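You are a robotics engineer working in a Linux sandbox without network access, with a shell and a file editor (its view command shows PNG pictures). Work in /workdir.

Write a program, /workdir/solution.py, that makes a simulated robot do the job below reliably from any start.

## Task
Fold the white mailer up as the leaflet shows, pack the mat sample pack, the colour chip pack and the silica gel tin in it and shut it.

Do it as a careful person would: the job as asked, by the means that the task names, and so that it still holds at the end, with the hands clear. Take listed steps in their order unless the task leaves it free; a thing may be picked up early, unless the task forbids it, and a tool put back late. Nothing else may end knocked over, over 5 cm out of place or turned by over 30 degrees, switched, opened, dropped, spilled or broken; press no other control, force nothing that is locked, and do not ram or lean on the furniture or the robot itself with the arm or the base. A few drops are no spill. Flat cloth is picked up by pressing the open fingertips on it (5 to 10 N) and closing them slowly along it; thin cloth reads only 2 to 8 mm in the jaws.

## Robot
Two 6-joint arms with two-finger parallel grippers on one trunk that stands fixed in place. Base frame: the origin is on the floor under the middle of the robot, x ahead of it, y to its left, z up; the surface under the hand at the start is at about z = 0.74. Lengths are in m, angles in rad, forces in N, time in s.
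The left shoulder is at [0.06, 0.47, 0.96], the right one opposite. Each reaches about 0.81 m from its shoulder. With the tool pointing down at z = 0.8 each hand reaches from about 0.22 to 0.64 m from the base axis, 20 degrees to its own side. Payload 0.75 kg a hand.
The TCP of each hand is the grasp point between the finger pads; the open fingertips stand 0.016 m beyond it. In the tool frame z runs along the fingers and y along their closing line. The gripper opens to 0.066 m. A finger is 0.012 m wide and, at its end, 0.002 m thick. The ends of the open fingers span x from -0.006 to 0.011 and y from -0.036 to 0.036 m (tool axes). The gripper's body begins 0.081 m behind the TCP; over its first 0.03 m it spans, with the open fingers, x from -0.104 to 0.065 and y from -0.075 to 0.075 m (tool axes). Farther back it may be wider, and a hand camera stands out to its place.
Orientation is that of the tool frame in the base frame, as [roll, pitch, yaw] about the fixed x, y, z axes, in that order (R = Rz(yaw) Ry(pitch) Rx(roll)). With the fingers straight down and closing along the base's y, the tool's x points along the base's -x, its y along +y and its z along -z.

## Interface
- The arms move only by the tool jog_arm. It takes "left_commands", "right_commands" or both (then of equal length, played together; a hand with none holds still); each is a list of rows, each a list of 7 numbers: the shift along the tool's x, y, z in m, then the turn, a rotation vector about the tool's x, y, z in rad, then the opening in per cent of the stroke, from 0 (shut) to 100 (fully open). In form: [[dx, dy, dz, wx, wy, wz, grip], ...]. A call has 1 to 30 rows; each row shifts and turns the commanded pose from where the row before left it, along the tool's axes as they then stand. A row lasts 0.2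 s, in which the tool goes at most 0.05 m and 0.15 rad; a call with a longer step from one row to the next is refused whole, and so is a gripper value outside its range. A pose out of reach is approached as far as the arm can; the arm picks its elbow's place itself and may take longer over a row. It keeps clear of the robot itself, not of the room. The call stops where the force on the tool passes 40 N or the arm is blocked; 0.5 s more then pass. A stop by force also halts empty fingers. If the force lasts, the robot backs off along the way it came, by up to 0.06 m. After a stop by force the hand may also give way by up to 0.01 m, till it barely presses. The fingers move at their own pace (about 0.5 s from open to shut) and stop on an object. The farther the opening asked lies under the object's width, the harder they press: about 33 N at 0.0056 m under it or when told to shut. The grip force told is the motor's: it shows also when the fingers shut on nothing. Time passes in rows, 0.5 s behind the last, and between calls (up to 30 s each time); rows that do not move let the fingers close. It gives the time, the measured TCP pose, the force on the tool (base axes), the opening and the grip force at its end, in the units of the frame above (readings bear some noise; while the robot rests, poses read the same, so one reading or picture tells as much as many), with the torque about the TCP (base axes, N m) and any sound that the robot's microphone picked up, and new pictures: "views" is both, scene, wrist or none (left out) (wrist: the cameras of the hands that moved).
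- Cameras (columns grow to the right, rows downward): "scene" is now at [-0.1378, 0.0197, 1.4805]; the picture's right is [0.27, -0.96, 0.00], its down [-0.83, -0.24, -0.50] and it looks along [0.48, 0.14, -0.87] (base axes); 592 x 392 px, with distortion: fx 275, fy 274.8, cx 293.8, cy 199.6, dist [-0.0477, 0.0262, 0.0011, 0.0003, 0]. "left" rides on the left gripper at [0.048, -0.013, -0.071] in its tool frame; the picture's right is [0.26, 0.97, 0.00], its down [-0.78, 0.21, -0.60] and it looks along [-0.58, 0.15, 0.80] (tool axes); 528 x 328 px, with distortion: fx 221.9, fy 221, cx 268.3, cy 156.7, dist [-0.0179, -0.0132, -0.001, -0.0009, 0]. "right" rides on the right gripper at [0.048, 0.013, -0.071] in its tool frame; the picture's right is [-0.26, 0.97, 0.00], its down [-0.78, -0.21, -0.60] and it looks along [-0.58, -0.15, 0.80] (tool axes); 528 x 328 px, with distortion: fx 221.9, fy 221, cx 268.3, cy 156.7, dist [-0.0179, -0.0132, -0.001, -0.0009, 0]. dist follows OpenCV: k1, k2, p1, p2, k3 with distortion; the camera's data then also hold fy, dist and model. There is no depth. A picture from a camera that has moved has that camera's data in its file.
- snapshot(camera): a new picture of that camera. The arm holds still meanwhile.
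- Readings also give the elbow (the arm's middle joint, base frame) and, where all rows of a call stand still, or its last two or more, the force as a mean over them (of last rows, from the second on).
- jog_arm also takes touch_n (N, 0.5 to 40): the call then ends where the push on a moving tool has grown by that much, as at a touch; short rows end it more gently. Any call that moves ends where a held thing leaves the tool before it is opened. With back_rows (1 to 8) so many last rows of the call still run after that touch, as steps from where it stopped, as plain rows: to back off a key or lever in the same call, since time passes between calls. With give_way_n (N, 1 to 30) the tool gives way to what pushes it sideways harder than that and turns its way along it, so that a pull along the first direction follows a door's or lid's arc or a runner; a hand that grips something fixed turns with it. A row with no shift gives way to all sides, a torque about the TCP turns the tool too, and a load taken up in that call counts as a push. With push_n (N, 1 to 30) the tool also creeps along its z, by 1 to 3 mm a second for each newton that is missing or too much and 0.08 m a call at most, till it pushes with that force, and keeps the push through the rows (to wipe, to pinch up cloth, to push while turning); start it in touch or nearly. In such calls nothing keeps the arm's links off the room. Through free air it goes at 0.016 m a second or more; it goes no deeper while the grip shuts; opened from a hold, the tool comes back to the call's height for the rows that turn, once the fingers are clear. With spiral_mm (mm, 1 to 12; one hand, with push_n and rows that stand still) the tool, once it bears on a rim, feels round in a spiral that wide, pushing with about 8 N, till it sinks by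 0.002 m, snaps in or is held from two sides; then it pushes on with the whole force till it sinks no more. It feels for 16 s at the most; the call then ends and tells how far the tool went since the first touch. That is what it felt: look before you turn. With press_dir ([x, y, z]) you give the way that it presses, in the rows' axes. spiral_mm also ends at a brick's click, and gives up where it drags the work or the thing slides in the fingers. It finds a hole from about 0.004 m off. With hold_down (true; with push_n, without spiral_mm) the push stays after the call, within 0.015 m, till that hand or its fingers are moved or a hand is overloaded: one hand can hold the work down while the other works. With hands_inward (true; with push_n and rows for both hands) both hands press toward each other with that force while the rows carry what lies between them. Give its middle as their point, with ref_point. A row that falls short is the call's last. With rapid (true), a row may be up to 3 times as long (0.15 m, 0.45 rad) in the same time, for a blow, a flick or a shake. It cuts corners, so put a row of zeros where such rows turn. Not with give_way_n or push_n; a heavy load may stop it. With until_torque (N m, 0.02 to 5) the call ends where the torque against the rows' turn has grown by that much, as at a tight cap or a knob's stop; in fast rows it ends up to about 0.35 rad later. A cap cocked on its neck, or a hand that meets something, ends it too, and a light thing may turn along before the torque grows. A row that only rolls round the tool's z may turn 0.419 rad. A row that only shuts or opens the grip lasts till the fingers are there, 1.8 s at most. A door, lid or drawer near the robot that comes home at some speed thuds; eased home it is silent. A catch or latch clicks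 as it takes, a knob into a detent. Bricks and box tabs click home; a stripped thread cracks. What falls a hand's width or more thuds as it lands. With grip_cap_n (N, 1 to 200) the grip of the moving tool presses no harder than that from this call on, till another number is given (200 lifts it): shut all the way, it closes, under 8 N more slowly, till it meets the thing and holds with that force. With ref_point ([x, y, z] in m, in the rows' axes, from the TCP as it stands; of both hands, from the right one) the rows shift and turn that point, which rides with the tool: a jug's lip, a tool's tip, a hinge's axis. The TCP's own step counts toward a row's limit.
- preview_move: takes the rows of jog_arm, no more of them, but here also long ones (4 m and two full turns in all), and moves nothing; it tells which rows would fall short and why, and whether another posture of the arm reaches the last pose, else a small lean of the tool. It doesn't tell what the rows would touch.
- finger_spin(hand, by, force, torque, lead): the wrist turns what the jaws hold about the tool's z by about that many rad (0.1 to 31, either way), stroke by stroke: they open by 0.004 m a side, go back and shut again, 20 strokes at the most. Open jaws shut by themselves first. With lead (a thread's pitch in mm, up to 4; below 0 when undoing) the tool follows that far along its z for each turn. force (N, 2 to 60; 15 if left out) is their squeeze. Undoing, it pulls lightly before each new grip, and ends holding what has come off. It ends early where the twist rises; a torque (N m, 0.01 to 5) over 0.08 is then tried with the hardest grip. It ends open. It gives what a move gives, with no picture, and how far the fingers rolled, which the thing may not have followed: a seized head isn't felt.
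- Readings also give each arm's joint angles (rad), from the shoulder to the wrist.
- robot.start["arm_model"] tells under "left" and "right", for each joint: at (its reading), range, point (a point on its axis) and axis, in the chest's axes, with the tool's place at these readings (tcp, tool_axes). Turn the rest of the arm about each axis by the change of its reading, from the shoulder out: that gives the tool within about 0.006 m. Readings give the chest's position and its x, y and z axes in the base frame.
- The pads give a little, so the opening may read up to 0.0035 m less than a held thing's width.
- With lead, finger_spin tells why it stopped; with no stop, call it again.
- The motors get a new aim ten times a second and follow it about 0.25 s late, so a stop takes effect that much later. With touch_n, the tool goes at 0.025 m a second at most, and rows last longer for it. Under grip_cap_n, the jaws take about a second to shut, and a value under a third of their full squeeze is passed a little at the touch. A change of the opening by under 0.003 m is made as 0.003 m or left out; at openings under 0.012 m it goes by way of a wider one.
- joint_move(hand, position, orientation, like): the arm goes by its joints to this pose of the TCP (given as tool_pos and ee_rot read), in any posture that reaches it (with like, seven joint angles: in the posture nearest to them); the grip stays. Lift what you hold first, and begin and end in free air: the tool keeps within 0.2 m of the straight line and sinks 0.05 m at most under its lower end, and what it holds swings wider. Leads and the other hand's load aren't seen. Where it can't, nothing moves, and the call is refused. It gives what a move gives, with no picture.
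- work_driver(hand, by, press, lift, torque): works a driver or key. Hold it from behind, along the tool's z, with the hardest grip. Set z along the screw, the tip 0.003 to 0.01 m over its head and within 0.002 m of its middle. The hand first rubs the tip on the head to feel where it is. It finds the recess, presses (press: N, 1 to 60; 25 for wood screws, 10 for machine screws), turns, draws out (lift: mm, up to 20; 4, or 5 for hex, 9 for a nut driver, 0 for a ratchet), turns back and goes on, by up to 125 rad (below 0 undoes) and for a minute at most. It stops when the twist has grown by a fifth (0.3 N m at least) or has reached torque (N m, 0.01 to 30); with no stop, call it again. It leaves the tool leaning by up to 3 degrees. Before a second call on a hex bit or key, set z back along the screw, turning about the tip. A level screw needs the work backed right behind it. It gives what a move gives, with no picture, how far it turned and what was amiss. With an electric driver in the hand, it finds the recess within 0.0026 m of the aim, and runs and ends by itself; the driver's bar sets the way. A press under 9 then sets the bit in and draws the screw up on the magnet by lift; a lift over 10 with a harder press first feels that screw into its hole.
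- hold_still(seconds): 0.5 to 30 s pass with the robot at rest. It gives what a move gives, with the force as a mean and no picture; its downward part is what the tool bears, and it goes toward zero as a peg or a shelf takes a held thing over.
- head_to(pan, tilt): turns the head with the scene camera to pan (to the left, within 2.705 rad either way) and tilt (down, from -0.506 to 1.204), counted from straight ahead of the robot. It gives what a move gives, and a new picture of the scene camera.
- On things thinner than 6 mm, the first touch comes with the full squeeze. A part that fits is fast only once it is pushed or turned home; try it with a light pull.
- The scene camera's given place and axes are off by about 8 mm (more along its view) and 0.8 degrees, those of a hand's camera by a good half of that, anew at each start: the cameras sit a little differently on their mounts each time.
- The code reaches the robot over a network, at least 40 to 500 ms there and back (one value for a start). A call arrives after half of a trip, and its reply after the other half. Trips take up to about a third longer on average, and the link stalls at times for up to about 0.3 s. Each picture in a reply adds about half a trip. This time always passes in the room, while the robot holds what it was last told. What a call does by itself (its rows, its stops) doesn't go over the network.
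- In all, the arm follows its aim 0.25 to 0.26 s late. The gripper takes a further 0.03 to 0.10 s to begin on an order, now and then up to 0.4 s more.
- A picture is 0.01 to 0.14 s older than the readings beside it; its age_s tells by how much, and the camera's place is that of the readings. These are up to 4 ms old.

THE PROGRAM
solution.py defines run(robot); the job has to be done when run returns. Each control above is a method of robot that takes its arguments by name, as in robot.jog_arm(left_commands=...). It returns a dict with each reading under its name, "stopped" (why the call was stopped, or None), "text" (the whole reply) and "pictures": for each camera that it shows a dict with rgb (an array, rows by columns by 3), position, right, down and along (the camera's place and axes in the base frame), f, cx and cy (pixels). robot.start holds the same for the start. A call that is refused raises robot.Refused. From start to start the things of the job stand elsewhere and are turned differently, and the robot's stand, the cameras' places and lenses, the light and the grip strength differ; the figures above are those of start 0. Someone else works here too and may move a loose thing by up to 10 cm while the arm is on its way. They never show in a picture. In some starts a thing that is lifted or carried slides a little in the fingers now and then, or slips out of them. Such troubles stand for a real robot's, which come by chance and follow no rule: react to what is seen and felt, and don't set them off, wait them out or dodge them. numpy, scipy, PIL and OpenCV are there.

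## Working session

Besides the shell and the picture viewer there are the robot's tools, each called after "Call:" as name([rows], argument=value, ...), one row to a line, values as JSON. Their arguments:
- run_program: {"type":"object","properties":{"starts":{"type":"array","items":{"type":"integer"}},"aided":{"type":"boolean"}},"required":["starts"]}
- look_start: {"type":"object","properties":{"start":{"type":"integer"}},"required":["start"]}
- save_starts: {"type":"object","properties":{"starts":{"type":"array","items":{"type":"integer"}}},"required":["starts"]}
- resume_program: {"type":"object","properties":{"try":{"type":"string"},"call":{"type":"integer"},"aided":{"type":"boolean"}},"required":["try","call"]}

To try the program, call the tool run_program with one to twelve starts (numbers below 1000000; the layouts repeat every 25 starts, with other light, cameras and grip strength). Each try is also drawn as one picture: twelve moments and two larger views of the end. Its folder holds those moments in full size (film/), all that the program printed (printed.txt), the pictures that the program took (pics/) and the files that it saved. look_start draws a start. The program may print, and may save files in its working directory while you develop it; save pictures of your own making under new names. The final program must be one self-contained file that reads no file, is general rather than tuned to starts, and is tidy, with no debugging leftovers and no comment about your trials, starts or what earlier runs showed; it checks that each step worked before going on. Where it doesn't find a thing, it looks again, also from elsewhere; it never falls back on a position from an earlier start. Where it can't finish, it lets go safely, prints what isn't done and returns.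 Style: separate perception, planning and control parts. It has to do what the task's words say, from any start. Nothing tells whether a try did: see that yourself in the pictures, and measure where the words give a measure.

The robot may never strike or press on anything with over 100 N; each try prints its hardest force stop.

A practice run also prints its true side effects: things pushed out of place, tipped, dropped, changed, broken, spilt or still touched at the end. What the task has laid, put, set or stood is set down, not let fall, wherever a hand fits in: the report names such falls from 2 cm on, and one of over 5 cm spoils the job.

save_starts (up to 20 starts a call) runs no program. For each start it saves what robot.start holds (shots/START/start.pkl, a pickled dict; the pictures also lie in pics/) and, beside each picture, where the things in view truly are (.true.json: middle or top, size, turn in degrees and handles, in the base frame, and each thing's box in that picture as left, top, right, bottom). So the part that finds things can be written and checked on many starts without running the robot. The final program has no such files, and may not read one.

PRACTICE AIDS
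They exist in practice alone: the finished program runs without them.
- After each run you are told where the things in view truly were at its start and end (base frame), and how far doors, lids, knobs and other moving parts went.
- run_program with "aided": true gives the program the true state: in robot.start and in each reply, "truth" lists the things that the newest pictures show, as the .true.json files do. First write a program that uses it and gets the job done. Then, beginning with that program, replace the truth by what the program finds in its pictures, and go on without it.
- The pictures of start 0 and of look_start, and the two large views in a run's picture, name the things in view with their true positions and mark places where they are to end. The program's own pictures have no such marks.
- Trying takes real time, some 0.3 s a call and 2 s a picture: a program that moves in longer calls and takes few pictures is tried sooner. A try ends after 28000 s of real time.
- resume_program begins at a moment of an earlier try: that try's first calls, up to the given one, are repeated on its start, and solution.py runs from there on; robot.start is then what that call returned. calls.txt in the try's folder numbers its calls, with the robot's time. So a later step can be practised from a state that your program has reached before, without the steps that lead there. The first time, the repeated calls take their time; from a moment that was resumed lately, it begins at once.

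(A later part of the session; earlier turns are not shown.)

```bash
cd /workdir && cat src/a_geometry.py src/c_control.py
```

```text
"""Fold a roll-end mailer from its flat blank, pack three things in it and shut it.

Parts: geometry (arms and mailer), perception, control, planning and the job itself.
Lengths are in metres and angles in radians, except in the mailer's own frame, where
places are given in millimetres and folds in degrees.
"""
import copy
from collections import Counter
from contextlib import suppress
from functools import partial
from itertools import product

import cv2
import numpy as np
from scipy import fft
from scipy.ndimage import gaussian_filter, map_coordinates, median_filter
from scipy.optimize import least_squares
from scipy.spatial.transform import Rotation

# ======================================================================================
# Geometry
# ======================================================================================

MM = 0.001
TABLE = 0.74
UP = np.array([0.0, 0.0, 1.0])
SIDE = {'left': 1.0, 'right': -1.0}
OTHER = {'left': 'right', 'right': 'left'}


class Trouble(Exception):
    """A step cannot be done as planned."""


def rot_x(angle):
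    c, s = np.cos(angle), np.sin(angle)
    return np.array([[1, 0, 0], [0, c, -s], [0, s, c]])


def rot_y(angle):
    c, s = np.cos(angle), np.sin(angle)
    return np.array([[c, 0, s], [0, 1, 0], [-s, 0, c]])


def rot_z(angle):
    c, s = np.cos(angle), np.sin(angle)
    return np.array([[c, -s, 0], [s, c, 0], [0, 0, 1]])


def turn(vector):
    """The rotation matrix of a rotation vector."""
    return cv2.Rodrigues(np.array(vector, float))[0]


def turn_of(matrix):
    return Rotation.from_matrix(matrix).as_rotvec()


def unit(vectors):
    vectors = np.asarray(vectors, float)
    return vectors / np.maximum(np.linalg.norm(vectors, axis=-1, keepdims=True), 1e-12)


def wrap(angle):
    return (angle + np.pi) % (2 * np.pi) - np.pi


def spaced(start, end, step):
    """Even values from start (left out) to end, at most one step apart."""
    return np.linspace(start, end, max(1, int(np.ceil(abs(end - start) / step))) + 1)[1:]


# ------------------------------------------------------------------------------ the arms

Q_MIN = np.array([-3.0, -1.78, 0.1, -2.95, -1.75, -2.95])
Q_MAX = np.array([3.0, 1.18, 3.05, 2.95, 2.12, 2.95])
UPPER_ARM, FOREARM, HAND = np.array([0.05955, 0.0, 0.3]), 0.3, 0.1998
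FLANGE = np.array([[0, 0, 1.0], [0, 1.0, 0], [-1.0, 0, 0]])
TIP = np.array([3.7, 0.0, 15.5]) * MM        # middle between the fingers' ends, from the TCP
STROKE = 66 * MM


def shoulder(hand):
    return np.array([0.06, 0.47 * SIDE[hand], 0.96])


def linkage(hand, q):
    """TCP, tool axes, and each joint's axis with a point on it."""
    mirror, base = -SIDE[hand], shoulder(hand)
    waist = rot_z(mirror * q[0])
    upper = waist @ rot_y(q[1])
    elbow = base + upper @ UPPER_ARM
    fore = upper @ rot_y(q[2] - np.pi / 2)
    wrist = elbow + fore[:, 0] * FOREARM
    rolled = fore @ rot_x(mirror * q[3])
    bent = rolled @ rot_y(q[4])
    axes = np.array([mirror * UP, waist[:, 1], waist[:, 1], mirror * fore[:, 0], rolled[:, 1],
                     mirror * bent[:, 0]])
    return (wrist + bent[:, 0] * HAND, bent @ rot_x(mirror * q[5]) @ FLANGE, axes,
            np.array([base, base, elbow, wrist, wrist, wrist]))


def forward(hand, q):
    return linkage(hand, q)[:2]


def inverse(hand, tcp, axes, bend=1):
    """Joint angles for a tool pose, or None beyond the reach; bend is the sign of the wrist's bend."""
    mirror = -SIDE[hand]
    wrist = tcp - axes[:, 2] * HAND - shoulder(hand)
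    out, far, upper = np.hypot(*wrist[:2]), np.linalg.norm(wrist), np.linalg.norm(UPPER_ARM)
    cosine = (upper ** 2 + far ** 2 - FOREARM ** 2) / (2 * upper * far)
    if abs(cosine) >= 1:
        return None
    rise = np.arctan2(wrist[2], out) + np.arccos(cosine)
    q1 = mirror * np.arctan2(wrist[1], wrist[0])
    q2 = np.arctan2(UPPER_ARM[2], UPPER_ARM[0]) - rise
    q3 = np.pi / 2 - q2 - np.arctan2(wrist[2] - upper * np.sin(rise), out - upper * np.cos(rise))
    rest = (rot_z(mirror * q1) @ rot_y(q2 + q3 - np.pi / 2)).T @ axes @ FLANGE.T
    return np.array([q1, q2, q3, mirror * np.arctan2(bend * rest[1, 0], -bend * rest[2, 0]),
                     bend * np.arccos(np.clip(rest[0, 0], -1, 1)),
                     mirror * np.arctan2(bend * rest[0, 1], bend * rest[0, 2])])


def posture(hand, tip, axes, bend=1):
    """Joint angles for a pose of the fingertips, within range and with the wrist not straight, or None."""
    q = inverse(hand, tip - axes @ TIP, axes, bend)
    return q if q is not None and np.all(q > Q_MIN) and np.all(q < Q_MAX) and abs(q[4]) > 0.13 else None


def pointing(azimuth, elevation, roll=0.0):
    """Tool axes, from degrees. Without roll the fingers close level and the camera hangs below."""
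    azimuth, elevation, roll = np.radians([azimuth, elevation, roll])
    return rot_z(azimuth) @ rot_y(elevation) @ rot_x(roll) @ FLANGE


def bearing(hand, point):
    """Azimuth in degrees from a hand's shoulder to a point."""
    way = np.asarray(point)[:2] - shoulder(hand)[:2]
    return np.degrees(np.arctan2(way[1], way[0]))


def finger_corners(opening, side, length=35.0):
    """Corners of one finger in the tool frame: four at its end, then four farther back."""
    part = length / 35.0
    rings = ((0.0, (-1.1, 8.6), (0.0, 0.94)),
             (length, (-1.1 - 12.0 * part, 8.6 + 7.3 * part), (3.0 * part, 0.94 + 14.6 * part)))
    return np.array([[x * MM, side * (opening / 2 + y * MM), TIP[2] - back * MM]
                     for back, xs, ys in rings for x in xs for y in ys])


def hand_boxes(hand, opening):
    """Lowest and highest corners of boxes round a hand, in its tool's axes and from its fingertips."""
    half, eye = opening / 2 / MM, -13 * SIDE[hand]
    return np.array([[(-14, -half - 14, -12), (16, half + 14, 16)], [(-29, -half - 27, -81), (25, half + 27, -12)],
                     [(-30, -76, -104), (24, 76, -76)], [(24, eye - 14, -102), (65, eye + 14, -72)],
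                     [(-112, -24, -135), (10, 24, -83)], [(-32, -32, -220), (32, 32, -132)]]) * MM - TIP


def box_points(low, high, step):
    """Points all through a box, its corners among them."""
    return np.stack(np.meshgrid(*[np.r_[a, spaced(a, b, step)] for a, b in zip(low, high)]), -1).reshape(-1, len(low))


# ---------------------------------------------------------------------------- the mailer
# Its frame: X along the base's long side, Y toward the lid, Z up from the table.

CARD = 3.0


class Panel:
    """A rigid piece of the blank: its outline when flat, and the crease that it hangs on."""

    def __init__(self, parent, crease, outward, outline):
        self.parent = parent
        self.outward = np.array([*outward, 0.0])
        self.pivot = self.outward * crease + UP * CARD / 2
        self.axis = np.cross(self.outward, UP)
        outline = np.array(outline, float)
        area = np.sum(outline[:, 0] * np.roll(outline[:, 1], -1) - outline[:, 1] * np.roll(outline[:, 0], -1))
        self.outline = outline if area > 0 else outline[::-1]
        sides = unit(np.roll(self.outline, -1, 0) - self.outline)
        self.inward = np.c_[-sides[:, 1], sides[:, 0]]
        grid = box_points(outline.min(0), outline.max(0), 14)
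        grid = np.vstack([outline, grid[self.depth(grid) > -2]])
        self.points = np.c_[grid, np.full(len(grid), CARD / 2)]

    def depth(self, places):
        """How far places lie within the outline; below zero they lie outside."""
        return np.min(places @ self.inward.T - np.sum(self.outline * self.inward, 1), -1)


def cut_blank():
    """The panels by name, parents first. A name ends in + or - for the side of X."""
    def both_sides(half):
        return half + [(-x, y) for x, y in reversed(half)]

    def band(x0, x1, y0, y1):
        return [(x0, -y0), (x1, -y1), (x1, y1), (x0, y0)]

    panels = {
        'base': Panel(None, 0, (0, 1), both_sides([(98, -52.5), (98, 52.5)])),
        'front': Panel('base', 52.5, (0, -1), both_sides([(94.5, -52.5), (94.5, -112.7)])),
        'back': Panel('base', 52.5, (0, 1), both_sides([(94.5, 52.5), (94.5, 113.5)])),
        'lid': Panel('back', 113.5, (0, 1), both_sides([(87.3, 113.5), (87.3, 214.8)])),
        'tuck': Panel('lid', 214.8, (0, 1), both_sides([(82.4, 214.8), (82.4, 246), (79.5, 257),
                                                        (71.4, 265), (60.4, 268)])),
    }
    ear = [(94.7, 54.5), (140, 55.5), (142.7, 58), (142.7, 95.7), (117.5, 110), (94.7, 111.3)]
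    wing = [(87.3, 115.5), (100, 118.5), (112, 127.5), (125, 141), (138.5, 158.5), (138, 189.5), (87.3, 207.3)]
    for mark, s in (('+', 1), ('-', -1)):
        for name, parent, crease, outline in (
                ('front ear', 'front', 94.7, [(x, -y) for x, y in ear]),
                ('back ear', 'back', 94.7, ear),
                ('wing', 'lid', 87.3, wing),
                ('outer', 'base', 98.2, band(98.2, 159.4, 53.8, 53.8)),
                ('top', 'outer' + mark, 159.4, band(159.4, 166.2, 49.7, 49.5)),
                ('inner', 'top' + mark, 166.2, band(166.2, 224.7, 49.5, 47))):
            panels[name + mark] = Panel(parent, crease, (s, 0), [(s * x, y) for x, y in outline])
    return panels


PANELS = cut_blank()


class Mailer:
    """Where the mailer stands and how far each crease is folded."""

    def __init__(self, x, y, yaw, folds=None):
        self.x, self.y, self.yaw = x, y, yaw
        self.folds = {name: 0.0 for name in PANELS if name != 'base'} | (folds or {})
        self.origin, self.axes = np.array([x, y, TABLE]), rot_z(yaw)
        self._frames = {'base': (self.origin, self.axes)}

    def folded(self, folds):
        return Mailer(self.x, self.y, self.yaw, self.folds | folds)

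    def placed(self, x, y, yaw):
        return Mailer(x, y, yaw, self.folds)

    def frame(self, name):
        """Origin and axes of the flat blank's frame as this panel carries it."""
        if name not in self._frames:
            panel = PANELS[name]
            origin, axes = self.frame(panel.parent)
            swing = turn(panel.axis * np.radians(self.folds[name]))
            self._frames[name] = origin + axes @ (panel.pivot - swing @ panel.pivot) * MM, axes @ swing
        return self._frames[name]

    def frames(self):
        """The origins and axes of all panels."""
        return tuple(map(np.array, zip(*map(self.frame, PANELS))))

    def at(self, places, name='base'):
        """Robot coordinates of places given on a panel of the flat blank."""
        origin, axes = self.frame(name)
        return origin + np.asarray(places, float) @ axes.T * MM

    def local(self, points, name='base'):
        origin, axes = self.frame(name)
        return (np.asarray(points) - origin) @ axes / MM

    def face(self, name, height=CARD):
        outline = PANELS[name].outline
        return self.at(np.c_[outline, np.full(len(outline), height)], name)

    def cloud(self):
        return np.vstack([self.at(panel.points, name) for name, panel in PANELS.items()])

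    def away_from(self, other):
        """How far it stands from another's place, and by how many degrees it is turned against it."""
        return np.linalg.norm(self.origin - other.origin), abs(np.degrees(wrap(self.yaw - other.yaw)))

    def tool(self, azimuth, elevation, roll=0.0):
        """Tool axes with the azimuth counted from the mailer's X."""
        return self.axes @ pointing(azimuth, elevation, roll)


# ------------------------------------------------------------------------ the things to pack

MAT, CHIPS, TIN = 'mat sample pack', 'colour chip pack', 'silica gel tin'
PACK_SIZES = {MAT: (130, 55, 16), CHIPS: (100, 50, 16), TIN: (65, 40, 16)}


class Pack:
    """A box-shaped thing that lies flat, its underside at the height floor, its length along yaw."""

    def __init__(self, name, x, y, yaw, floor=TABLE):
        self.name, self.x, self.y, self.yaw, self.floor = name, x, y, yaw, floor
        self.size = np.array(PACK_SIZES[name]) * MM
        self.origin, self.axes = np.array([x, y, floor]), rot_z(yaw)

    def placed(self, x, y, yaw):
        return Pack(self.name, x, y, yaw, self.floor)

    def cloud(self, step=1.0):
        half = self.size * [0.5, 0.5, 0]
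        return self.origin + box_points(-half, self.size - half, step) @ self.axes.T

    def gap(self, points):
        """How far the nearest of some points is from it, seen from above."""
        beyond = np.abs((points - self.origin) @ self.axes[:, :2]) - self.size[:2] / 2
        return np.linalg.norm(np.maximum(beyond, 0), axis=1).min()


# ======================================================================================
# Control
# ======================================================================================

GIVE = np.array([11, 2.6, 2.5, 12, 4, 30]) * 1e-3         # rad by which a joint yields to 1 N m
STICK = np.array([2.2, 3.2, 2.2, 2.4, 2.8, 2.2]) * 1e-3   # rad by which friction holds it back
GRIND = np.array([0, 1.25, 1.1, 0, 0, 0]) * 1e-3          # and how that grows per N m of load


def weight_torques(hand, q):
    _, tool, axes, points = linkage(hand, q)
    base, elbow, wrist = points[0], points[2], points[3]
    masses = np.array([0.79, 0.32, 0.41, 0.115, 0.65])
    centres = np.array([base + 0.72 * (elbow - base), elbow + 0.35 * (wrist - elbow),
                        elbow + 0.85 * (wrist - elbow), wrist + 0.047 * tool[:, 2],
                        wrist + 0.1 * tool[:, 2] - 0.015 * tool[:, 0]])
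    moments = np.cross(centres[None] - points[:, None], -9.81 * UP) * masses[None, :, None]
    return np.sum(np.einsum('jmk,jk->jm', moments, axes) * np.triu(np.ones((6, 5)), -1), 1)


class Goal:
    """Where the fingertips are to be, how far apart (None: as they are), and how they push."""

    def __init__(self, tip, axes, opening=None, push=(0.0, 0.0, 0.0)):
        self.tip, self.axes = np.array(tip, float), axes
        self.opening, self.push = opening, np.array(push, float)

    def but(self, shift=(0.0, 0.0, 0.0), **changes):
        values = dict(tip=self.tip + shift, axes=self.axes, opening=self.opening, push=self.push)
        return Goal(**(values | changes))


class Arm:
    """One arm's state, and the commands that make up for its sag, friction and offsets."""

    def __init__(self, hand, calibration):
        self.hand, self.calibration = hand, calibration
        self.goal = self.command = self.aim = None
        self.drag, self.effort, self.trim, self.bend = np.zeros(6), np.zeros(6), np.zeros(6), 1

    def read(self, reply):
        self.tcp = np.array(reply[self.hand + '_tool_pos'], float)
        self.tool = Rotation.from_euler('xyz', reply[self.hand + '_ee_rot']).as_matrix()
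        self.opening, self.force = reply[self.hand + '_opening'], np.array(reply[self.hand + '_contact_force'])
        self.torque = np.array(reply[self.hand + '_torque'])
        coarse = np.delete(reply[self.hand + '_joint angles'], 2)
        fine = inverse(self.hand, self.tcp, self.tool, np.copysign(1, coarse[4]))
        self.q = fine if fine is not None and np.abs(fine - coarse).max() < 0.012 else coarse

    @property
    def joints(self):
        return self.q + self.calibration.offsets[self.hand]

    @property
    def pose(self):
        """The fingertips' measured place and the tool's axes."""
        tcp, axes = forward(self.hand, self.joints)
        return tcp + axes @ TIP, axes

    def start_over(self):
        """After a stop the commanded pose is the measured one."""
        self.command, self.aim = (self.tcp, self.tool), self.joints
        self.goal = Goal(*self.pose, self.goal.opening)

    def seat(self, picture):
        """The camera's given pose in the tool frame."""
        place, axes = given_pose(picture)
        return self.tool.T @ (place - self.tcp), self.tool.T @ axes

    def solve(self, goal):
        q = posture(self.hand, goal.tip, goal.axes, self.bend)
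        if q is None:
            raise Trouble(f'the {self.hand} hand does not reach {np.round(goal.tip, 3)}')
        return q

    def order(self, q, push):
        """The joint command that brings the arm from its last aim to rest at q, pushing so."""
        tcp, tool, axes, points = linkage(self.hand, q)
        effort = np.cross(axes, tcp + tool @ TIP - points) @ push
        load = weight_torques(self.hand, q) - effort
        self.drag = np.clip(self.drag + (q - self.aim + GIVE * (effort - self.effort)) / 0.002, -1, 1)
        self.aim, self.effort = q, effort
        return (q - self.calibration.offsets[self.hand] + self.trim - GIVE * load
                + self.drag * (STICK + GRIND * np.abs(load)))

    def row_to(self, goal):
        """The jog row to a near goal. What exceeds a row's limits is left to the next one."""
        place, axes = forward(self.hand, self.order(self.solve(goal), goal.push))
        shift, twist = self.command[1].T @ (place - self.command[0]), turn_of(self.command[1].T @ axes)
        share = min(1.0, 0.049 / (np.linalg.norm(shift) + 1e-9), 0.148 / (np.linalg.norm(twist) + 1e-9))
        shift, twist = shift * share, twist * share
        self.command = self.command[0] + self.command[1] @ shift, self.command[1] @ turn(twist)
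        self.goal = goal
        return [*map(float, shift), *map(float, twist), float(np.clip(100 * goal.opening / STROKE, 0, 100))]


def between(start, end, share):
    return Goal(start.tip + share * (end.tip - start.tip),
                start.axes @ turn(share * turn_of(start.axes.T @ end.axes)),
                end.opening, start.push + share * (end.push - start.push))


class Refusal(Trouble):
    """The robot did not take a call, and nothing has moved."""


class Slip(Trouble):
    """What the jaws were closed on has given way or left them."""


class Hands:
    """Moves the two arms in true coordinates and takes the pictures."""

    def __init__(self, robot):
        self.robot, self.calibration = robot, Calibration()
        self.arms = {hand: Arm(hand, self.calibration) for hand in SIDE}
        self.clicks = 0
        self.take(robot.start)

    def take(self, reply):
        if 'left_tool_pos' in reply:
            for arm in self.arms.values():
                arm.read(reply)
        self.clicks += reply.get('text', '').count('click')
        return reply

    def call(self, control, **arguments):
        try:
            return self.take(getattr(self.robot, control)(**arguments))
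        except self.robot.Refused as refusal:
            raise Refusal(f'{control} was refused: {refusal}') from None

    def jump(self, hand, goal, bend):
        """Go through free air by the joints. This also makes the commanded pose known."""
        arm = self.arms[hand]
        arm.aim, arm.trim, arm.bend = arm.joints, np.zeros(6), bend
        q = arm.order(arm.solve(goal), goal.push)
        place, axes = forward(hand, q)
        reply = self.call('joint_move', hand=hand, position=place.tolist(), like=np.insert(q, 2, 0.0).tolist(),
                          orientation=Rotation.from_matrix(axes).as_euler('xyz').tolist())
        arm.command, arm.goal = (place, axes), goal.but(opening=arm.goal.opening if arm.goal else STROKE)
        self.check(reply, [hand])

    def check(self, reply, moved):
        if reply['stopped'] or 'approached as far' in reply['text']:
            for hand in SIDE:
                if hand in moved or hand + ' hand' in (reply['stopped'] or ''):
                    self.arms[hand].start_over()
            kind = Slip if 'left the tool' in (reply['stopped'] or '') else Trouble
            raise kind(f'a move ended early: {reply["stopped"] or "out of reach"}')

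    def move(self, paths, pace=0.025, **options):
        """Follow lists of goals on straight lines, both hands in step; pace is in metres a row."""
        last = {hand: self.arms[hand].goal for hand in paths}
        steps = {hand: [] for hand in paths}
        for index in range(max(map(len, paths.values()))):
            ends = {hand: path[min(index, len(path) - 1)] for hand, path in paths.items()}
            ends = {hand: end.but(opening=last[hand].opening) if end.opening is None else end
                    for hand, end in ends.items()}
            length = max(max(np.linalg.norm(end.tip - last[hand].tip) / pace,
                             np.linalg.norm(turn_of(last[hand].axes.T @ end.axes)) / min(0.11, 8 * pace),
                             np.linalg.norm(end.push - last[hand].push) / 4) for hand, end in ends.items())
            for hand, end in ends.items():
                steps[hand] += [between(last[hand], end, share) for share in spaced(0, 1, 1 / max(length, 1))]
            last = ends
        for hand, goals in steps.items():
            postures = [self.arms[hand].aim] + [self.arms[hand].solve(goal) for goal in goals]
            if np.abs(np.diff(postures, axis=0)).max() > 0.9:
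                raise Trouble(f'the {hand} wrist would have to turn over')
        rows = {hand: [self.arms[hand].row_to(goal) for goal in goals] for hand, goals in steps.items()}
        for first in range(0, len(next(iter(rows.values()))), 30):
            reply = self.call('jog_arm', **{hand + '_commands': rows[hand][first:first + 30] for hand in rows},
                              **options)
            self.check(reply, rows)

    def go(self, hand, *goals, **options):
        self.move({hand: list(goals)}, **options)

    def work(self, hand, *goals, **options):
        """Go to goals, also if the card gives way between the jaws."""
        for goal in goals:
            for _ in range(3):
                try:
                    self.go(hand, goal, goal, goal, **options)
                    break
                except Slip:
                    pass

    def settle(self, hand, within=1.0 * MM):
        """In free air, trim the joints' commands until the fingertips rest at their goal."""
        arm = self.arms[hand]
        for _ in range(3):
            if np.linalg.norm(arm.pose[0] - arm.goal.tip) < within:
                break
            arm.trim = arm.trim + 0.8 * np.clip(arm.aim - arm.joints, -0.015, 0.015)
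            self.go(hand, arm.goal)

    def wait(self, seconds):
        self.call('hold_still', seconds=seconds)

    def picture(self, camera):
        return self.call('snapshot', camera=camera)['pictures'][camera]

    def look(self, hand):
        arm, picture = self.arms[hand], self.picture(hand)
        return self.calibration.view(hand, picture, arm.q, arm.seat(picture))

    def look_from_head(self, pan, tilt):
        return View(self.call('head_to', pan=pan, tilt=tilt)['pictures']['scene'])
```

```bash
cd /workdir && cat src/e_job.py | head -c 29000
```

```text
# ======================================================================================
# The workplace: what is known of the things, and moving and looking among them
# ======================================================================================

LOCKED_SIDE = {'outer': 90.0, 'top': 86.0, 'inner': 93.0, 'front ear': 90.0, 'back ear': 90.0}
HEAD_LOOKS = ((0.0, 0.98), (0.35, 0.9), (-0.35, 0.9), (0.0, 0.7))
OUTLOOKS = ((0, 88, 0, 0.27), (-25, 62, 90, 0.24), (25, 62, -90, 0.24), (20, 60, 140, 0.25), (-20, 60, -140, 0.25),
            (-35, 72, 0, 0.26), (0, 75, 60, 0.26), (0, 75, -60, 0.26))


class Workplace:
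    def __init__(self, robot):
        self.hands = Hands(robot)
        self.arms = self.hands.arms
        self.box, self.bounds = None, np.array([[0.66, -0.4], [0.66, 0.4]])
        self.packs, self.packed, self.upright, self.locked = {}, [], set(), set()
        self.overview, self.calibrated = None, 0

    # ------------------------------------------------------------------------------ moving

    def obstacles(self, hand):
        other = self.arms[OTHER[hand]]
        return np.vstack([hand_cloud(other.hand, *other.pose, other.opening), leaflet_cloud(self.bounds)]
                         + ([self.box.cloud()] if self.box else []))

    def travel(self, hand, goal, *onward, load=0.0):
        """Bring a hand through free air to a goal, in a posture that suits the goals after it."""
        arm = self.arms[hand]
        travel, bend = Travel(hand, arm.opening, self.obstacles(hand), load), choose_bend(hand, [goal, *onward])[0]
        for detour in (False, True):
            try:
                for station, station_bend in travel.plan(arm.joints, goal, bend, detour):
                    self.hands.jump(hand, station, station_bend)
                return
            except Refusal:
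                if detour:
                    raise

    def park(self, *hands):
        for hand in hands or SIDE:
            arm = self.arms[hand]
            if arm.goal is None or np.linalg.norm(arm.pose[0] - parked(hand).tip) > 0.02:
                self.travel(hand, parked(hand))

    def approach(self, hand, goals, *onward, pace=0.01):
        """Travel to the first goal, set the jaws there, and feel along the others up to the last."""
        self.travel(hand, *goals, *onward)
        self.hands.go(hand, goals[0], *goals[:-1], pace=pace)
        self.hands.settle(hand, 1.3 * MM)
        self.hands.go(hand, goals[-1], pace=0.007)

    def bear_down(self, force, *hands, inward=np.zeros(3)):
        """Press with about that force from where the fingertips come to rest."""
        for share in (0.5, 1.0):
            self.hands.move({hand: [self.arms[hand].goal.but(tip=self.arms[hand].pose[0],
                                                             push=share * (inward - UP * force))] for hand in hands})

    def hold(self, hand, place, axes, force, opening=0.0):
        """Hold the blank down with one hand's fingertips."""
        path = pressing(self.box.at([*place, CARD]), axes, opening)
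        above = path[0].but(UP * 0.06)
        self.travel(hand, above, *path)
        self.hands.go(hand, above, above, path[0], pace=0.015)
        self.hands.go(hand, *path, pace=0.01)
        self.bear_down(force, hand)

    def release(self, *hands, height=0.06):
        """Ease off where the fingertips are, then lift them."""
        eased = {hand: self.arms[hand].goal.but(tip=self.arms[hand].pose[0], push=np.zeros(3)) for hand in hands}
        self.hands.move({hand: [goal, goal.but(UP * 0.006), goal.but(UP * height)] for hand, goal in eased.items()},
                        pace=0.015)

    def let_go(self):
        """From wherever a step broke off: ease off, loosen the jaws and draw both hands back."""
        for hand, arm in sorted(self.arms.items(), key=lambda item: item[1].goal is not None and -item[1].goal.push[2]):
            if arm.goal is None or arm.pose[0][2] > TABLE + 0.23:
                continue
            eased = Goal(*arm.pose, arm.goal.opening)
            loose = eased.but(opening=min(arm.opening + 0.012, STROKE)) if arm.opening > 2 * MM else eased
            back = loose.but(-0.03 * loose.axes[:, 2])
            for goal in (eased, loose, back, back.but(-0.03 * loose.axes[:, 2] + UP * 0.03)):
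                with suppress(Trouble):
                    self.hands.go(hand, goal, goal, pace=0.012, grip_cap_n=200)

    # ------------------------------------------------------------------ looking at the mailer

    def look_from(self, hand, target, *outlook):
        """A hand camera's view of a target, or None if there is no room for it."""
        goal = viewpoint(hand, target, *outlook)
        if goal is None or Travel(hand, STROKE, self.obstacles(hand)).clearance(goal.tip, goal.axes) < 0.015:
            return None
        self.travel(hand, goal)
        if self.arms[hand].opening < STROKE - 3 * MM:
            self.hands.go(hand, goal.but(opening=STROKE), goal, grip_cap_n=200)
        return self.hands.look(hand)

    def find_box(self):
        """Find the mailer from the head, in the shape that it is thought to have."""
        self.park()
        for look in HEAD_LOOKS:
            view = self.hands.look_from_head(*look)
            box, score = find_mailer(view, self.box or BENCH)
            if score > 0.5:
                self.box = Fit([view], box, doubt=(10 * MM, 0.06), widths=(4, 3, 2.5)).mailer
                return view
        raise Trouble('the mailer is not to be seen')

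    def calibrate(self, count):
        """Learn the arms' errors from so many pictures a hand of the flat blank, which must lie still meanwhile."""
        calibration, known = self.hands.calibration, self.box
        self.find_box()
        before = self.box
        calibration.begin_series(known if self.calibrated else before)
        used = Counter()
        for hand, arm in self.arms.items():
            for outlook in np.roll(OUTLOOKS, -3 * self.calibrated, 0):
                view = used[hand] < count and self.look_from(hand, calibration.blanks[-1].at([0, 50, 0]), *outlook)
                if view:
                    used[hand] += calibration.add(hand, view.picture, arm.q, arm.seat(view.picture), arm.opening)
            self.park(hand)
        view = self.find_box()
        shift, swing = self.box.away_from(before)
        if shift > 5 * MM or swing > 2 or min(used[hand] for hand in SIDE) < 2:
            calibration.drop_series()
            raise Trouble('the blank was moved, or the hand cameras do not make it out')
        self.box, self.calibrated = calibration.blanks[-1], self.calibrated + 1
        view.doubt = (20 * MM, 0.02)
        view.place = view.place + self.box.origin - before.origin
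        self.overview = Fit([view], self.box, doubt=(1e-6, 1e-6), widths=(4, 3, 2.5)).views[0]
        self.note_table(self.overview)

    def look_over(self):
        """A new view from the head, whose camera's pose is known from the calibration."""
        self.park()
        self.overview = View(self.hands.look_from_head(*HEAD_LOOKS[0]).picture, *self.overview.pose(), (2 * MM, 0.003))
        return self.overview

    def note_table(self, view):
        """Note where the packs lie and how far the table is free."""
        seen = {name: find_pack(view, name, self.box) for name in PACK_SIZES}
        bounds = far_bounds(view, self.box, [pack for pack in seen.values() if pack])
        self.bounds = np.minimum(bounds, self.bounds) if self.calibrated > 1 else bounds
        for name, pack in seen.items():
            if pack and (name not in self.packs or np.linalg.norm(pack.origin - self.packs[name].origin) > 0.02):
                self.packs[name] = pack

    def locate(self, shapes):
        """The mailer's rough pose, from the head."""
        view = self.look_over()
        reach = 0.16 if shapes[0].folds['back'] > 24 else None
        found = max((find_mailer(view, shape, reach, 36) for shape in shapes), key=lambda option: option[1])[0]
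        return Fit([view], found, doubt=(10 * MM, 0.06), widths=(4, 3, 2.5)).mailer

    def survey(self, *shapes):
        """Measure the mailer's pose and folds; it should be near one of the given shapes."""
        fixed = {name + MARK[s]: fold for s in self.locked for name, fold in LOCKED_SIDE.items()}
        fixed |= {'front': 89.5} if self.locked else {}
        shapes = [shape.folded(fixed) for shape in shapes or [self.box]]
        for attempt in range(3):
            if attempt or self.calibrated < 2:
                found = self.locate(shapes)
                shapes = [shape.placed(found.x, found.y, found.yaw) for shape in shapes]
            if self.calibrated < 2:
                self.box = found
                return
            views = [self.look_from(hand, shapes[0].at([-25 * SIDE[hand], 15, 30]), swing, 80, 0, 0.29)
                     for hand in SIDE for swing in (-29, 10)]
            views = [view for view in views if view]
            fit = views and track(views, shapes, fixed)
            if fit and (fit.share > 0.45 or attempt == 2):
                self.box = fit.mailer
                return
        raise Trouble('the mailer cannot be made out')

    def note_wall(self, wall):
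        """Note a wall that stands upright of itself. If it is knocked back later, a nudge sets it right."""
        if self.box.folds[wall] > 85:
            self.upright.add(wall)

    def sight(self, hand):
        """Correct the mailer's pose by a look from where a hand is."""
        loose = [name for name, fold in self.box.folds.items() if fold > 5]
        fit = Fit([self.hands.look(hand)], self.box, loose, (8 * MM, 0.05), (20, 12, 8, 5, 3, 2.5), 4.0)
        if fit.share < 0.4 or fit.mailer.away_from(self.box)[0] > 0.015:
            raise Trouble('the mailer is not where it was')
        self.box = fit.mailer

    # ------------------------------------------------------------------- looking at the packs

    def look_down(self, hand, target, distance):
        """A view of a place on the table from the side, so that the deck does not hide it."""
        return self.look_from(hand, target, -105 - SIDE[hand] * bearing(hand, target), 100, 0, distance)

    def pack_views(self, name):
        """Views in which a pack may show: from the head first, then from the hands."""
        yield self.look_over()
        for hand in sorted(SIDE, key=lambda hand: (hand == 'right') != (name == MAT)):
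            for x, y in ((0.32, 0.35), (0.32, 0.1), (0.52, 0.3)):
                yield self.look_down(hand, np.array([x, y * SIDE[hand], TABLE]), 0.3)
            self.park(hand)

    def look_at_pack(self, hand, name):
        """Correct a pack's pose by a look from close by."""
        view, pack = self.hands.look(hand), self.packs.pop(name)
        seen = fit_pack(view, pack) or measure_pack(view, pack, self.box)
        if seen is None or np.linalg.norm(seen.origin - pack.origin) > 0.03:
            raise Trouble(f'the {name} is not where it was')
        self.packs[name] = seen

    def seek_pack(self, name):
        """Find a pack on the table and take a close look at it."""
        for view in self.pack_views(name):
            rough = view and find_pack(view, name, self.box)
            if rough:
                hand = nearer_hand(rough)
                self.park(OTHER[hand])
                close = self.look_down(hand, np.maximum(rough.origin, [0.3, -1, 0]), 0.24)
                pack = close and measure_pack(close, rough, self.box)
                if pack:
                    self.packs[name] = pack
                    return
        raise Trouble(f'the {name} is not to be seen')


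def nearer_hand(pack):
    return 'left' if pack.y > 0 else 'right'


# ======================================================================================
# The steps
# ======================================================================================

# ------------------------------------------------------------------------ moving the packs

def surroundings(work, hand, pack):
    others = [other.cloud(0.01) for other in work.packs.values() if other.name != pack.name]
    standing = work.obstacles(hand)
    return Travel(hand, STROKE, np.vstack([standing[standing[:, 2] > TABLE + 6 * MM], *others]))


def pick_up(work, hand, name, target, steepest):
    """Take a pack and lift it just clear. Gives the goal at which it would lie on its target."""
    arm, hands = work.arms[hand], work.hands
    for height in (0.085, 0.035, None):
        pack = work.packs[name]
        plan = plan_carry(surroundings(work, hand, pack), pack, target, steepest)
        if plan is None:
            raise Trouble(f'the {name} cannot be gripped where it lies')
        grip = gripping(pack, plan[1], plan[0])
        if height is None:
            break
        above = grip.but(UP * height)
        if height > 0.05 or np.linalg.norm(turn_of(arm.goal.axes.T @ grip.axes)) > 0.5:
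            work.travel(hand, grip.but(UP * 0.085), grip)
        hands.go(hand, above, pace=0.015, grip_cap_n=200)
        work.look_at_pack(hand, name)
    hands.go(hand, grip.but(UP * 0.025), pace=0.012)
    hands.settle(hand)
    hands.go(hand, grip, pace=0.007, touch_n=14)
    hands.go(hand, grip.but(opening=0), grip_cap_n=28)
    del work.packs[name]
    check_grip(arm, pack)
    outward = np.array([max(Travel.DECK[0] + 0.015 - pack.cloud()[:, 0].min(), 0), 0, 0])
    hands.go(hand, grip.but(UP * 0.022, opening=0), grip.but(UP * 0.022 + outward, opening=0), pace=0.012)
    return gripping(target, plan[2], plan[0]).but(opening=0)


def check_grip(arm, pack):
    if abs(arm.opening - pack.size[1] + 1 * MM) > 3.5 * MM:
        raise Trouble(f'the {pack.name} is not in the jaws')


def drag(work, name):
    """Press on a pack that lies too far out or too far in, and slide it into easy reach."""
    pack = work.packs[name]
    hand = nearer_hand(pack)
    plan = plan_drag(surroundings(work, hand, pack), pack)
    if plan is None:
        raise Trouble(f'the {name} is out of reach')
    path, way = plan
    work.approach(hand, [path[0].but(UP * 0.04), path[0], path[0]], path[-1], path[-1].but(way))
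    work.look_at_pack(hand, name)
    shift = work.packs.pop(name).origin - pack.origin
    work.hands.go(hand, *[goal.but(shift) for goal in path], pace=0.008)
    work.bear_down(12.0, hand)
    work.hands.go(hand, work.arms[hand].goal.but(way), pace=0.01)
    work.release(hand)


def set_aside(work, name, area):
    """Carry a pack, low over the table, to a place beside the work."""
    pack = work.packs[name]
    hand, others = nearer_hand(pack), [other for other in work.packs.values() if other is not pack]
    work.park(OTHER[hand])
    places = [place for place in parking_places(pack, hand, others, area)
              if bare(work.overview, place.cloud(0.01), work.box, pack)]
    around = surroundings(work, hand, pack)
    target = next((place for place in places[:4] if plan_carry(around, pack, place, 40)), None)
    if target is None:
        return drag(work, name)
    lay = pick_up(work, hand, name, target, 40)
    over = lay.but(UP * 0.022)
    if choose_bend(hand, [work.arms[hand].goal, over]) > (0, 0) and work.box.folds['front'] < 30:
        work.hands.go(hand, over, pace=0.02)
    else:
        work.hands.go(hand, work.arms[hand].goal.but(UP * 0.03))
        work.travel(hand, over.but(UP * 0.03), lay, load=pack.size[0] / 2)
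    work.hands.go(hand, over, lay, pace=0.008)
    check_grip(work.arms[hand], pack)
    work.hands.go(hand, lay.but(opening=STROKE), grip_cap_n=200)
    work.hands.go(hand, lay.but(UP * 0.085, opening=STROKE), pace=0.015)
    work.packs[name] = measure_pack(work.hands.look(hand), target, work.box) or target


def put_in(work, name):
    """Lay a pack in the box, on top of those that are in it."""
    pack, box, hands = work.packs[name], work.box, work.hands
    hand, first = nearer_hand(pack), not work.packed
    floor = TABLE + CARD * MM + sum(PACK_SIZES[other][2] for other in work.packed) * MM
    target, steepest = Pack(name, *box.at([0, 2, 0])[:2], box.yaw, floor), 10 if first else 20
    work.park(OTHER[hand])
    if plan_carry(surroundings(work, hand, pack), pack, target, steepest) is None:
        return set_aside(work, name, work_area([box]))
    lay = pick_up(work, hand, name, target, steepest)
    lay = lay.but(UP * (11 if first else 1) * MM, axes=turn(box.axes[:, 0] * np.radians(2)) @ lay.axes)
    above = lay.but(UP * (TABLE + 0.1 - lay.tip[2]))
    hands.go(hand, work.arms[hand].goal.but(UP * 0.07), pace=0.02)
    work.travel(hand, above, lay, load=pack.size[0] / 2)
    hands.go(hand, above.but(-UP * 0.018), pace=0.012)
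    hands.settle(hand)
    check_grip(work.arms[hand], pack)
    hands.go(hand, lay, pace=0.008)
    hands.settle(hand)
    check_grip(work.arms[hand], pack)
    opened = lay.but(opening=pack.size[1] + (3 if first else 7) * MM)
    hands.go(hand, opened, opened, grip_cap_n=200)
    hands.go(hand, above.but(UP * 0.02, opening=opened.opening), pace=0.012)
    work.packed.append(name)


# ----------------------------------------------------------------------- placing the blank

def slide(work):
    """Press on the blank with both hands and take it toward its place on the bench."""
    box, arms, hands = work.box, work.arms, work.hands
    places, tools, poses = plan_slide(slide_poses(box, bench_for(box, work.bounds), work.bounds))
    paths = {hand: pressing(box.at(places[hand]), tools[hand]) for hand in SIDE}
    for hand, path in paths.items():
        work.travel(hand, path[0].but(UP * 0.05), *path)
    hands.move(paths, pace=0.012)
    work.bear_down(15.0, *SIDE)
    held = {hand: box.local(arms[hand].pose[0]) for hand in SIDE}
    hands.move({hand: [arms[hand].goal.but(pose.at(held[hand]) - box.at(held[hand])) for pose in poses]
                for hand in SIDE}, pace=0.012)
    work.box = poses[-1]
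    for _ in range(3):
        lags = {hand: (poses[-1].at(held[hand]) - arms[hand].pose[0]) * [1, 1, 0] for hand in SIDE}
        if max(map(np.linalg.norm, lags.values())) < 2.5 * MM:
            break
        hands.move({hand: [arms[hand].goal.but(np.clip(lags[hand], -0.012, 0.012))] for hand in SIDE}, pace=0.004)
    work.release(*SIDE)
    work.survey()


# ---------------------------------------------------------------------------- the walls

def pinch_up(work, hand, name, place, azimuth, tilt, squeeze):
    """Start a fold: one finger bears on the card, the other grips the flap's edge and tilts it up.

    The jaws are kept from closing so far that the first finger could wedge itself into the crease.
    """
    arm, hands, panel = work.arms[hand], work.hands, PANELS[name]
    edge = np.max(panel.outline @ panel.outward[:2])
    span, narrow = (edge - panel.outward[:2] @ place) * MM, (edge - panel.outward @ panel.pivot - 0.9) * MM
    work.park(OTHER[hand])
    for look in (True, False):
        foot, upright = work.box.at([*place, CARD]), work.box.tool(azimuth, 90)
        outward = work.box.axes @ panel.outward
        landing = pinching(foot + UP * 2.7 * MM, outward, upright, -5.0, STROKE)
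        if look:
            work.travel(hand, landing.but(UP * 0.06), landing, pinching(foot, outward, upright, tilt, span))
            hands.go(hand, landing.but(UP * 0.06))
            work.sight(hand)
    hands.go(hand, landing.but(UP * 0.03), landing.but(UP * 0.005), pace=0.008)
    hands.settle(hand)
    hands.go(hand, landing.but(-UP * 1.5 * MM), pace=0.004)
    work.bear_down(31.0, hand)
    pressed = arm.goal
    for slant in np.arange(-4.4, 1.5, 0.5):
        hands.go(hand, pressed.but(-UP * np.radians(slant + 5) * STROKE / 2,
                                   axes=pinching(foot, outward, upright, slant, STROKE).axes))
        if arm.torque @ np.cross(outward, UP) < -0.35:
            break
    foot = foot + arm.pose[0] - pinching(foot, outward, upright, slant, STROKE).tip
    push = pressed.push - 2.5 * outward
    shut = pinching(foot, outward, upright, slant, span).but(opening=narrow, push=push)
    hands.go(hand, shut, shut, shut, grip_cap_n=squeeze)
    gripped = arm.opening
    foot = foot + arm.pose[0] - pinching(foot, outward, upright, slant, gripped).tip
    if narrow + 0.5 * MM < gripped < STROKE - 0.6 * MM:
        with suppress(Trouble):
            hands.go(hand, *[pinching(foot, outward, upright, angle, gripped).but(opening=narrow, push=push)
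                             for angle in spaced(slant, tilt, 3)], pace=0.008)
            hands.wait(15)
    widening = arm.goal.axes[:, 1] * finger_toward(arm.goal.axes, outward) * (STROKE - arm.opening) / 2
    opened = arm.goal.but(tip=arm.pose[0] + widening, push=-UP * 3, opening=STROKE)
    hands.go(hand, opened, grip_cap_n=200)
    clear = opened.but(-0.012 * opened.axes[:, 2], push=np.zeros(3))
    hands.go(hand, clear, clear.but(UP * 0.06), pace=0.012)
    work.survey(work.box.folded({name: 0.47 * tilt}), work.box)


def reach(work, stroke):
    way_in = stroke.way_in()
    work.travel(stroke.hand, *way_in, *stroke.goals)
    work.hands.go(stroke.hand, *way_in[:-1], pace=0.01)
    work.hands.settle(stroke.hand, 1.5 * MM)
    work.hands.go(stroke.hand, way_in[-1], pace=0.008)


def overbend(work, stroke, seconds, leave):
    """Bend a crease well past its place and hold it there, so that it springs back to near its place."""
    work.hands.go(stroke.hand, *stroke.goals, pace=0.008)
    work.hands.wait(seconds)
    back = stroke.way_back()
    work.hands.go(stroke.hand, *back, *[back[-1].but(work.box.axes @ shift * MM) for shift in leave], pace=0.015)
    work.box = work.box.folded({stroke.crease: resting(stroke.folds[-1])})


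def prop_back(work):
    """Rock the blank by its front flap, slip a finger under the lid, and raise the back wall part way."""
    box = work.box
    work.park('right')
    work.hold('left', (-45, -100), box.tool(0, 62, -90), 8)
    stroke = back_stroke(box, max(9, box.folds['back'] - 4), 86)
    reach(work, stroke)
    work.release('left')
    work.hold('left', (-30, -15), box.tool(30, 70, 90), 20)
    overbend(work, stroke, 10, [(90, 5, 0), (90, 5, 60)])
    work.release('left')
    work.survey(box.folded({'back': 44, 'lid': box.folds['lid'] + 7}), box)


def stood_up(box, wall):
    return box.folded({wall: 89, wall + ' ear+': -18, wall + ' ear-': -18})


def raise_front(work):
    """Scoop the front wall half way up, which may shift the blank; from there, overbend it."""
    box, scoop = work.box, work.box.folds['front'] < 35
    work.park('right')
    work.hold('left', (-50, 30), box.tool(-8, 62, 105), 26)
    stroke = front_stroke(box, min(box.folds['front'] - 5 * (not scoop), 70), 100 if scoop else OVERBENT)
    reach(work, stroke)
    overbend(work, stroke, 3 if scoop else 20, [(0, -5, 60)])
    work.release('left')
    work.survey(work.box if scoop else stood_up(box, 'front'), box)
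    work.note_wall('front')


def raise_back(work):
    """Raise the back wall by the lid; once it stands, overbend it."""
    box, low = work.box, work.box.folds['back'] < 62
    work.park('right')
    work.hold('left', (-145, -25), box.tool(15, 52, -45), 31)
    stroke = back_stroke(box, box.folds['back'] - 4, 148) if low else back_press(box, box.folds['back'] - 4)
    reach(work, stroke)
    overbend(work, stroke, 3 if low else 20, [(90, 10, 0), (90, 10, 50)] if low else [(5, 15, 0), (70, 15, 20)])
    work.release('left')
    work.survey(box.folded({'back': 75, 'lid': box.folds['lid'] + 7}) if low else stood_up(box, 'back'), box)
    work.note_wall('back')


def hold_for_side(work, s):
    """Hold the base down with the open fingers of the far hand, astride the other side's wall."""
    work.park(HAND_AT[s])
    work.hold(HAND_AT[-s], (-93 * s, 3), sided(work.box, -s, 180, 93, -90, 13), 22, STROKE)


def turn_ears_in(work, s, walls):
    box, holder = work.box, HAND_AT[-s]
    if work.locked:
        hold_for_side(work, s)
    else:
        work.park(HAND_AT[s])
        work.hold(holder, (-45 * s, 0), sided(box, s, 30, 80, 90), 20)
    for wall in walls:
        stroke = ear_stroke(work.box, wall, s)
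        reach(work, stroke)
        overbend(work, stroke, 15, [(50 * s, 0, 30), (60 * s, 0, 80)])
    work.release(holder, height=0.1)
    work.survey(work.box.folded({wall: box.folds[wall] - 7 for wall in ('front', 'back')}), box)


def square_walls(work, walls):
    """Nudge the front and back walls upright, so that a side wall will pass over their ears."""
    box = work.box
    hold_for_side(work, 1)
    for wall in walls:
        stroke, leave = {'front': (front_stroke(box, box.folds['front'] - 6, 93, 68), [(0, -15, 0), (0, -15, 60)]),
                         'back': (back_stroke(box, box.folds['back'] - 6, 90), [(0, 25, 0), (90, 25, 0), (90, 25, 50)])
                         }[wall]
        reach(work, stroke)
        work.hands.go('right', *[goal.but(push=0.4 * goal.push) for goal in stroke.goals], pace=0.008)
        work.hands.wait(3)
        work.hands.go('right', *[stroke.goals[-1].but(box.axes @ shift * MM, push=np.zeros(3)) for shift in leave],
                      pace=0.01)
    work.release('left', height=0.1)
    work.survey(box.folded(dict.fromkeys(walls, 88)), box)


def raise_side(work, s):
    box = work.box
    hold_for_side(work, s)
    stroke = raising_stroke(box, s)
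    reach(work, stroke)
    overbend(work, stroke, 10, [(25 * s, 0, 5), (40 * s, 0, 40)])
    work.release(HAND_AT[-s], height=0.1)
    work.survey(box.folded(dict(zip(side_names(s), (50, 2, 19)))), box)


def roll_side(work, s):
    """Roll a raised side wall over, squeeze it flat, and draw it down until its tabs click into their slots."""
    box, hand, hands = work.box, HAND_AT[s], work.hands
    arm, clicks = work.arms[hand], hands.clicks
    hold_for_side(work, s)
    flat = Goal(box.at([94 * s, 0, 23]), sided(box, s, 180, 93, -90, 12), 0.0)
    if box.folds['top' + MARK[s]] + box.folds['inner' + MARK[s]] < 130:
        stroke = rolling_stroke(box, s)
        reach(work, stroke)
        hands.go(hand, *stroke.goals, pace=0.006)
    else:
        work.approach(hand, [flat.but(-back * flat.axes[:, 2], opening=0.06) for back in (0.08, 0.055, 0)])
    hands.work(hand, flat.but(-0.003 * s * box.axes[:, 0], opening=0.027), flat, grip_cap_n=33)
    flat = flat.but(tip=arm.pose[0])
    for squeeze in (15, 11, 8):
        if hands.clicks == clicks and 5 * MM < arm.opening < 14 * MM and arm.pose[0][2] > flat.tip[2] - 8 * MM:
            hands.work(hand, flat.but(push=-UP * 20), flat.but(push=-UP * 36), grip_cap_n=squeeze)
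    eased = flat.but(tip=arm.pose[0])
    hands.work(hand, eased, eased.but(opening=0.03), grip_cap_n=200)
    hands.go(hand, eased.but(-0.07 * eased.axes[:, 2], opening=0.03), pace=0.012)
    if hands.clicks > clicks:
        work.locked.add(s)
        path = pressing(box.at([94 * s, 0, 65]), sided(box, s, 180, 85, -90, 12))
        hands.go(hand, path[0], path[0], path[0], path[1], pace=0.01)
        hands.settle(hand)
        hands.go(hand, path[2], pace=0.005)
        work.bear_down(30.0, hand)
        work.release(hand)
    work.release(HAND_AT[-s], height=0.1)
    shapes = [box.folded(dict(zip(side_names(s), folds))) for folds in ((88, 72, 105), (70, 50, 50))] + [box]
    work.survey(*([box.folded({'back': 89})] if s in work.locked else shapes))


# ------------------------------------------------------------------------------ the lid

def swing_lid(work, held, free, seconds):
    """While the left hand holds the box by its wall, bend the lid to one fold and let it go at another."""
    box, hands, holder = work.box, work.hands, work.arms['left']
    work.park('right')
    wall = Goal(box.at([-94, -3, 24]), sided(box, -1, 180, 93, -90, 18), 0.03)
    work.approach('left', [wall.but(-back * wall.axes[:, 2]) for back in (0.075, 0.05, 0)])
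    hands.work('left', wall.but(opening=0.0), grip_cap_n=200)
    if not 5 * MM < holder.opening < 14 * MM:
        raise Trouble('the side wall is not in the jaws')
    hands.work('left', holder.goal.but(tip=holder.pose[0], push=2 * box.axes[:, 0] - UP * 24))
    fold, aside = box.folds['lid'], box.axes[:, 0] * 0.09
    grip, way = on_lid(box, fold, STROKE), [on_lid(box, angle) for angle in spaced(fold, held, 6)]
    work.travel('right', grip.but(aside), grip, *way)
    hands.go('right', grip.but(aside), grip.but(aside), grip, pace=0.012)
    hands.work('right', on_lid(box, fold), grip_cap_n=200)
    hands.go('right', *way, pace=0.01)
    hands.wait(seconds)
    hands.go('right', *[on_lid(box, angle) for angle in spaced(held, free, 6)], pace=0.01)
    work.box, grip = box.folded({'lid': free}), on_lid(box, free, STROKE)
    hands.work('right', grip)
    hands.go('right', grip.but(aside), pace=0.015)
    eased = holder.goal.but(tip=holder.pose[0], push=np.zeros(3))
    hands.work('left', eased, eased.but(opening=0.03))
    hands.go('left', eased.but(-0.08 * eased.axes[:, 2], opening=0.03), pace=0.012)
    work.survey(work.box, box)


def turn_wings_in(work):
    """Take both wings, turn t
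```

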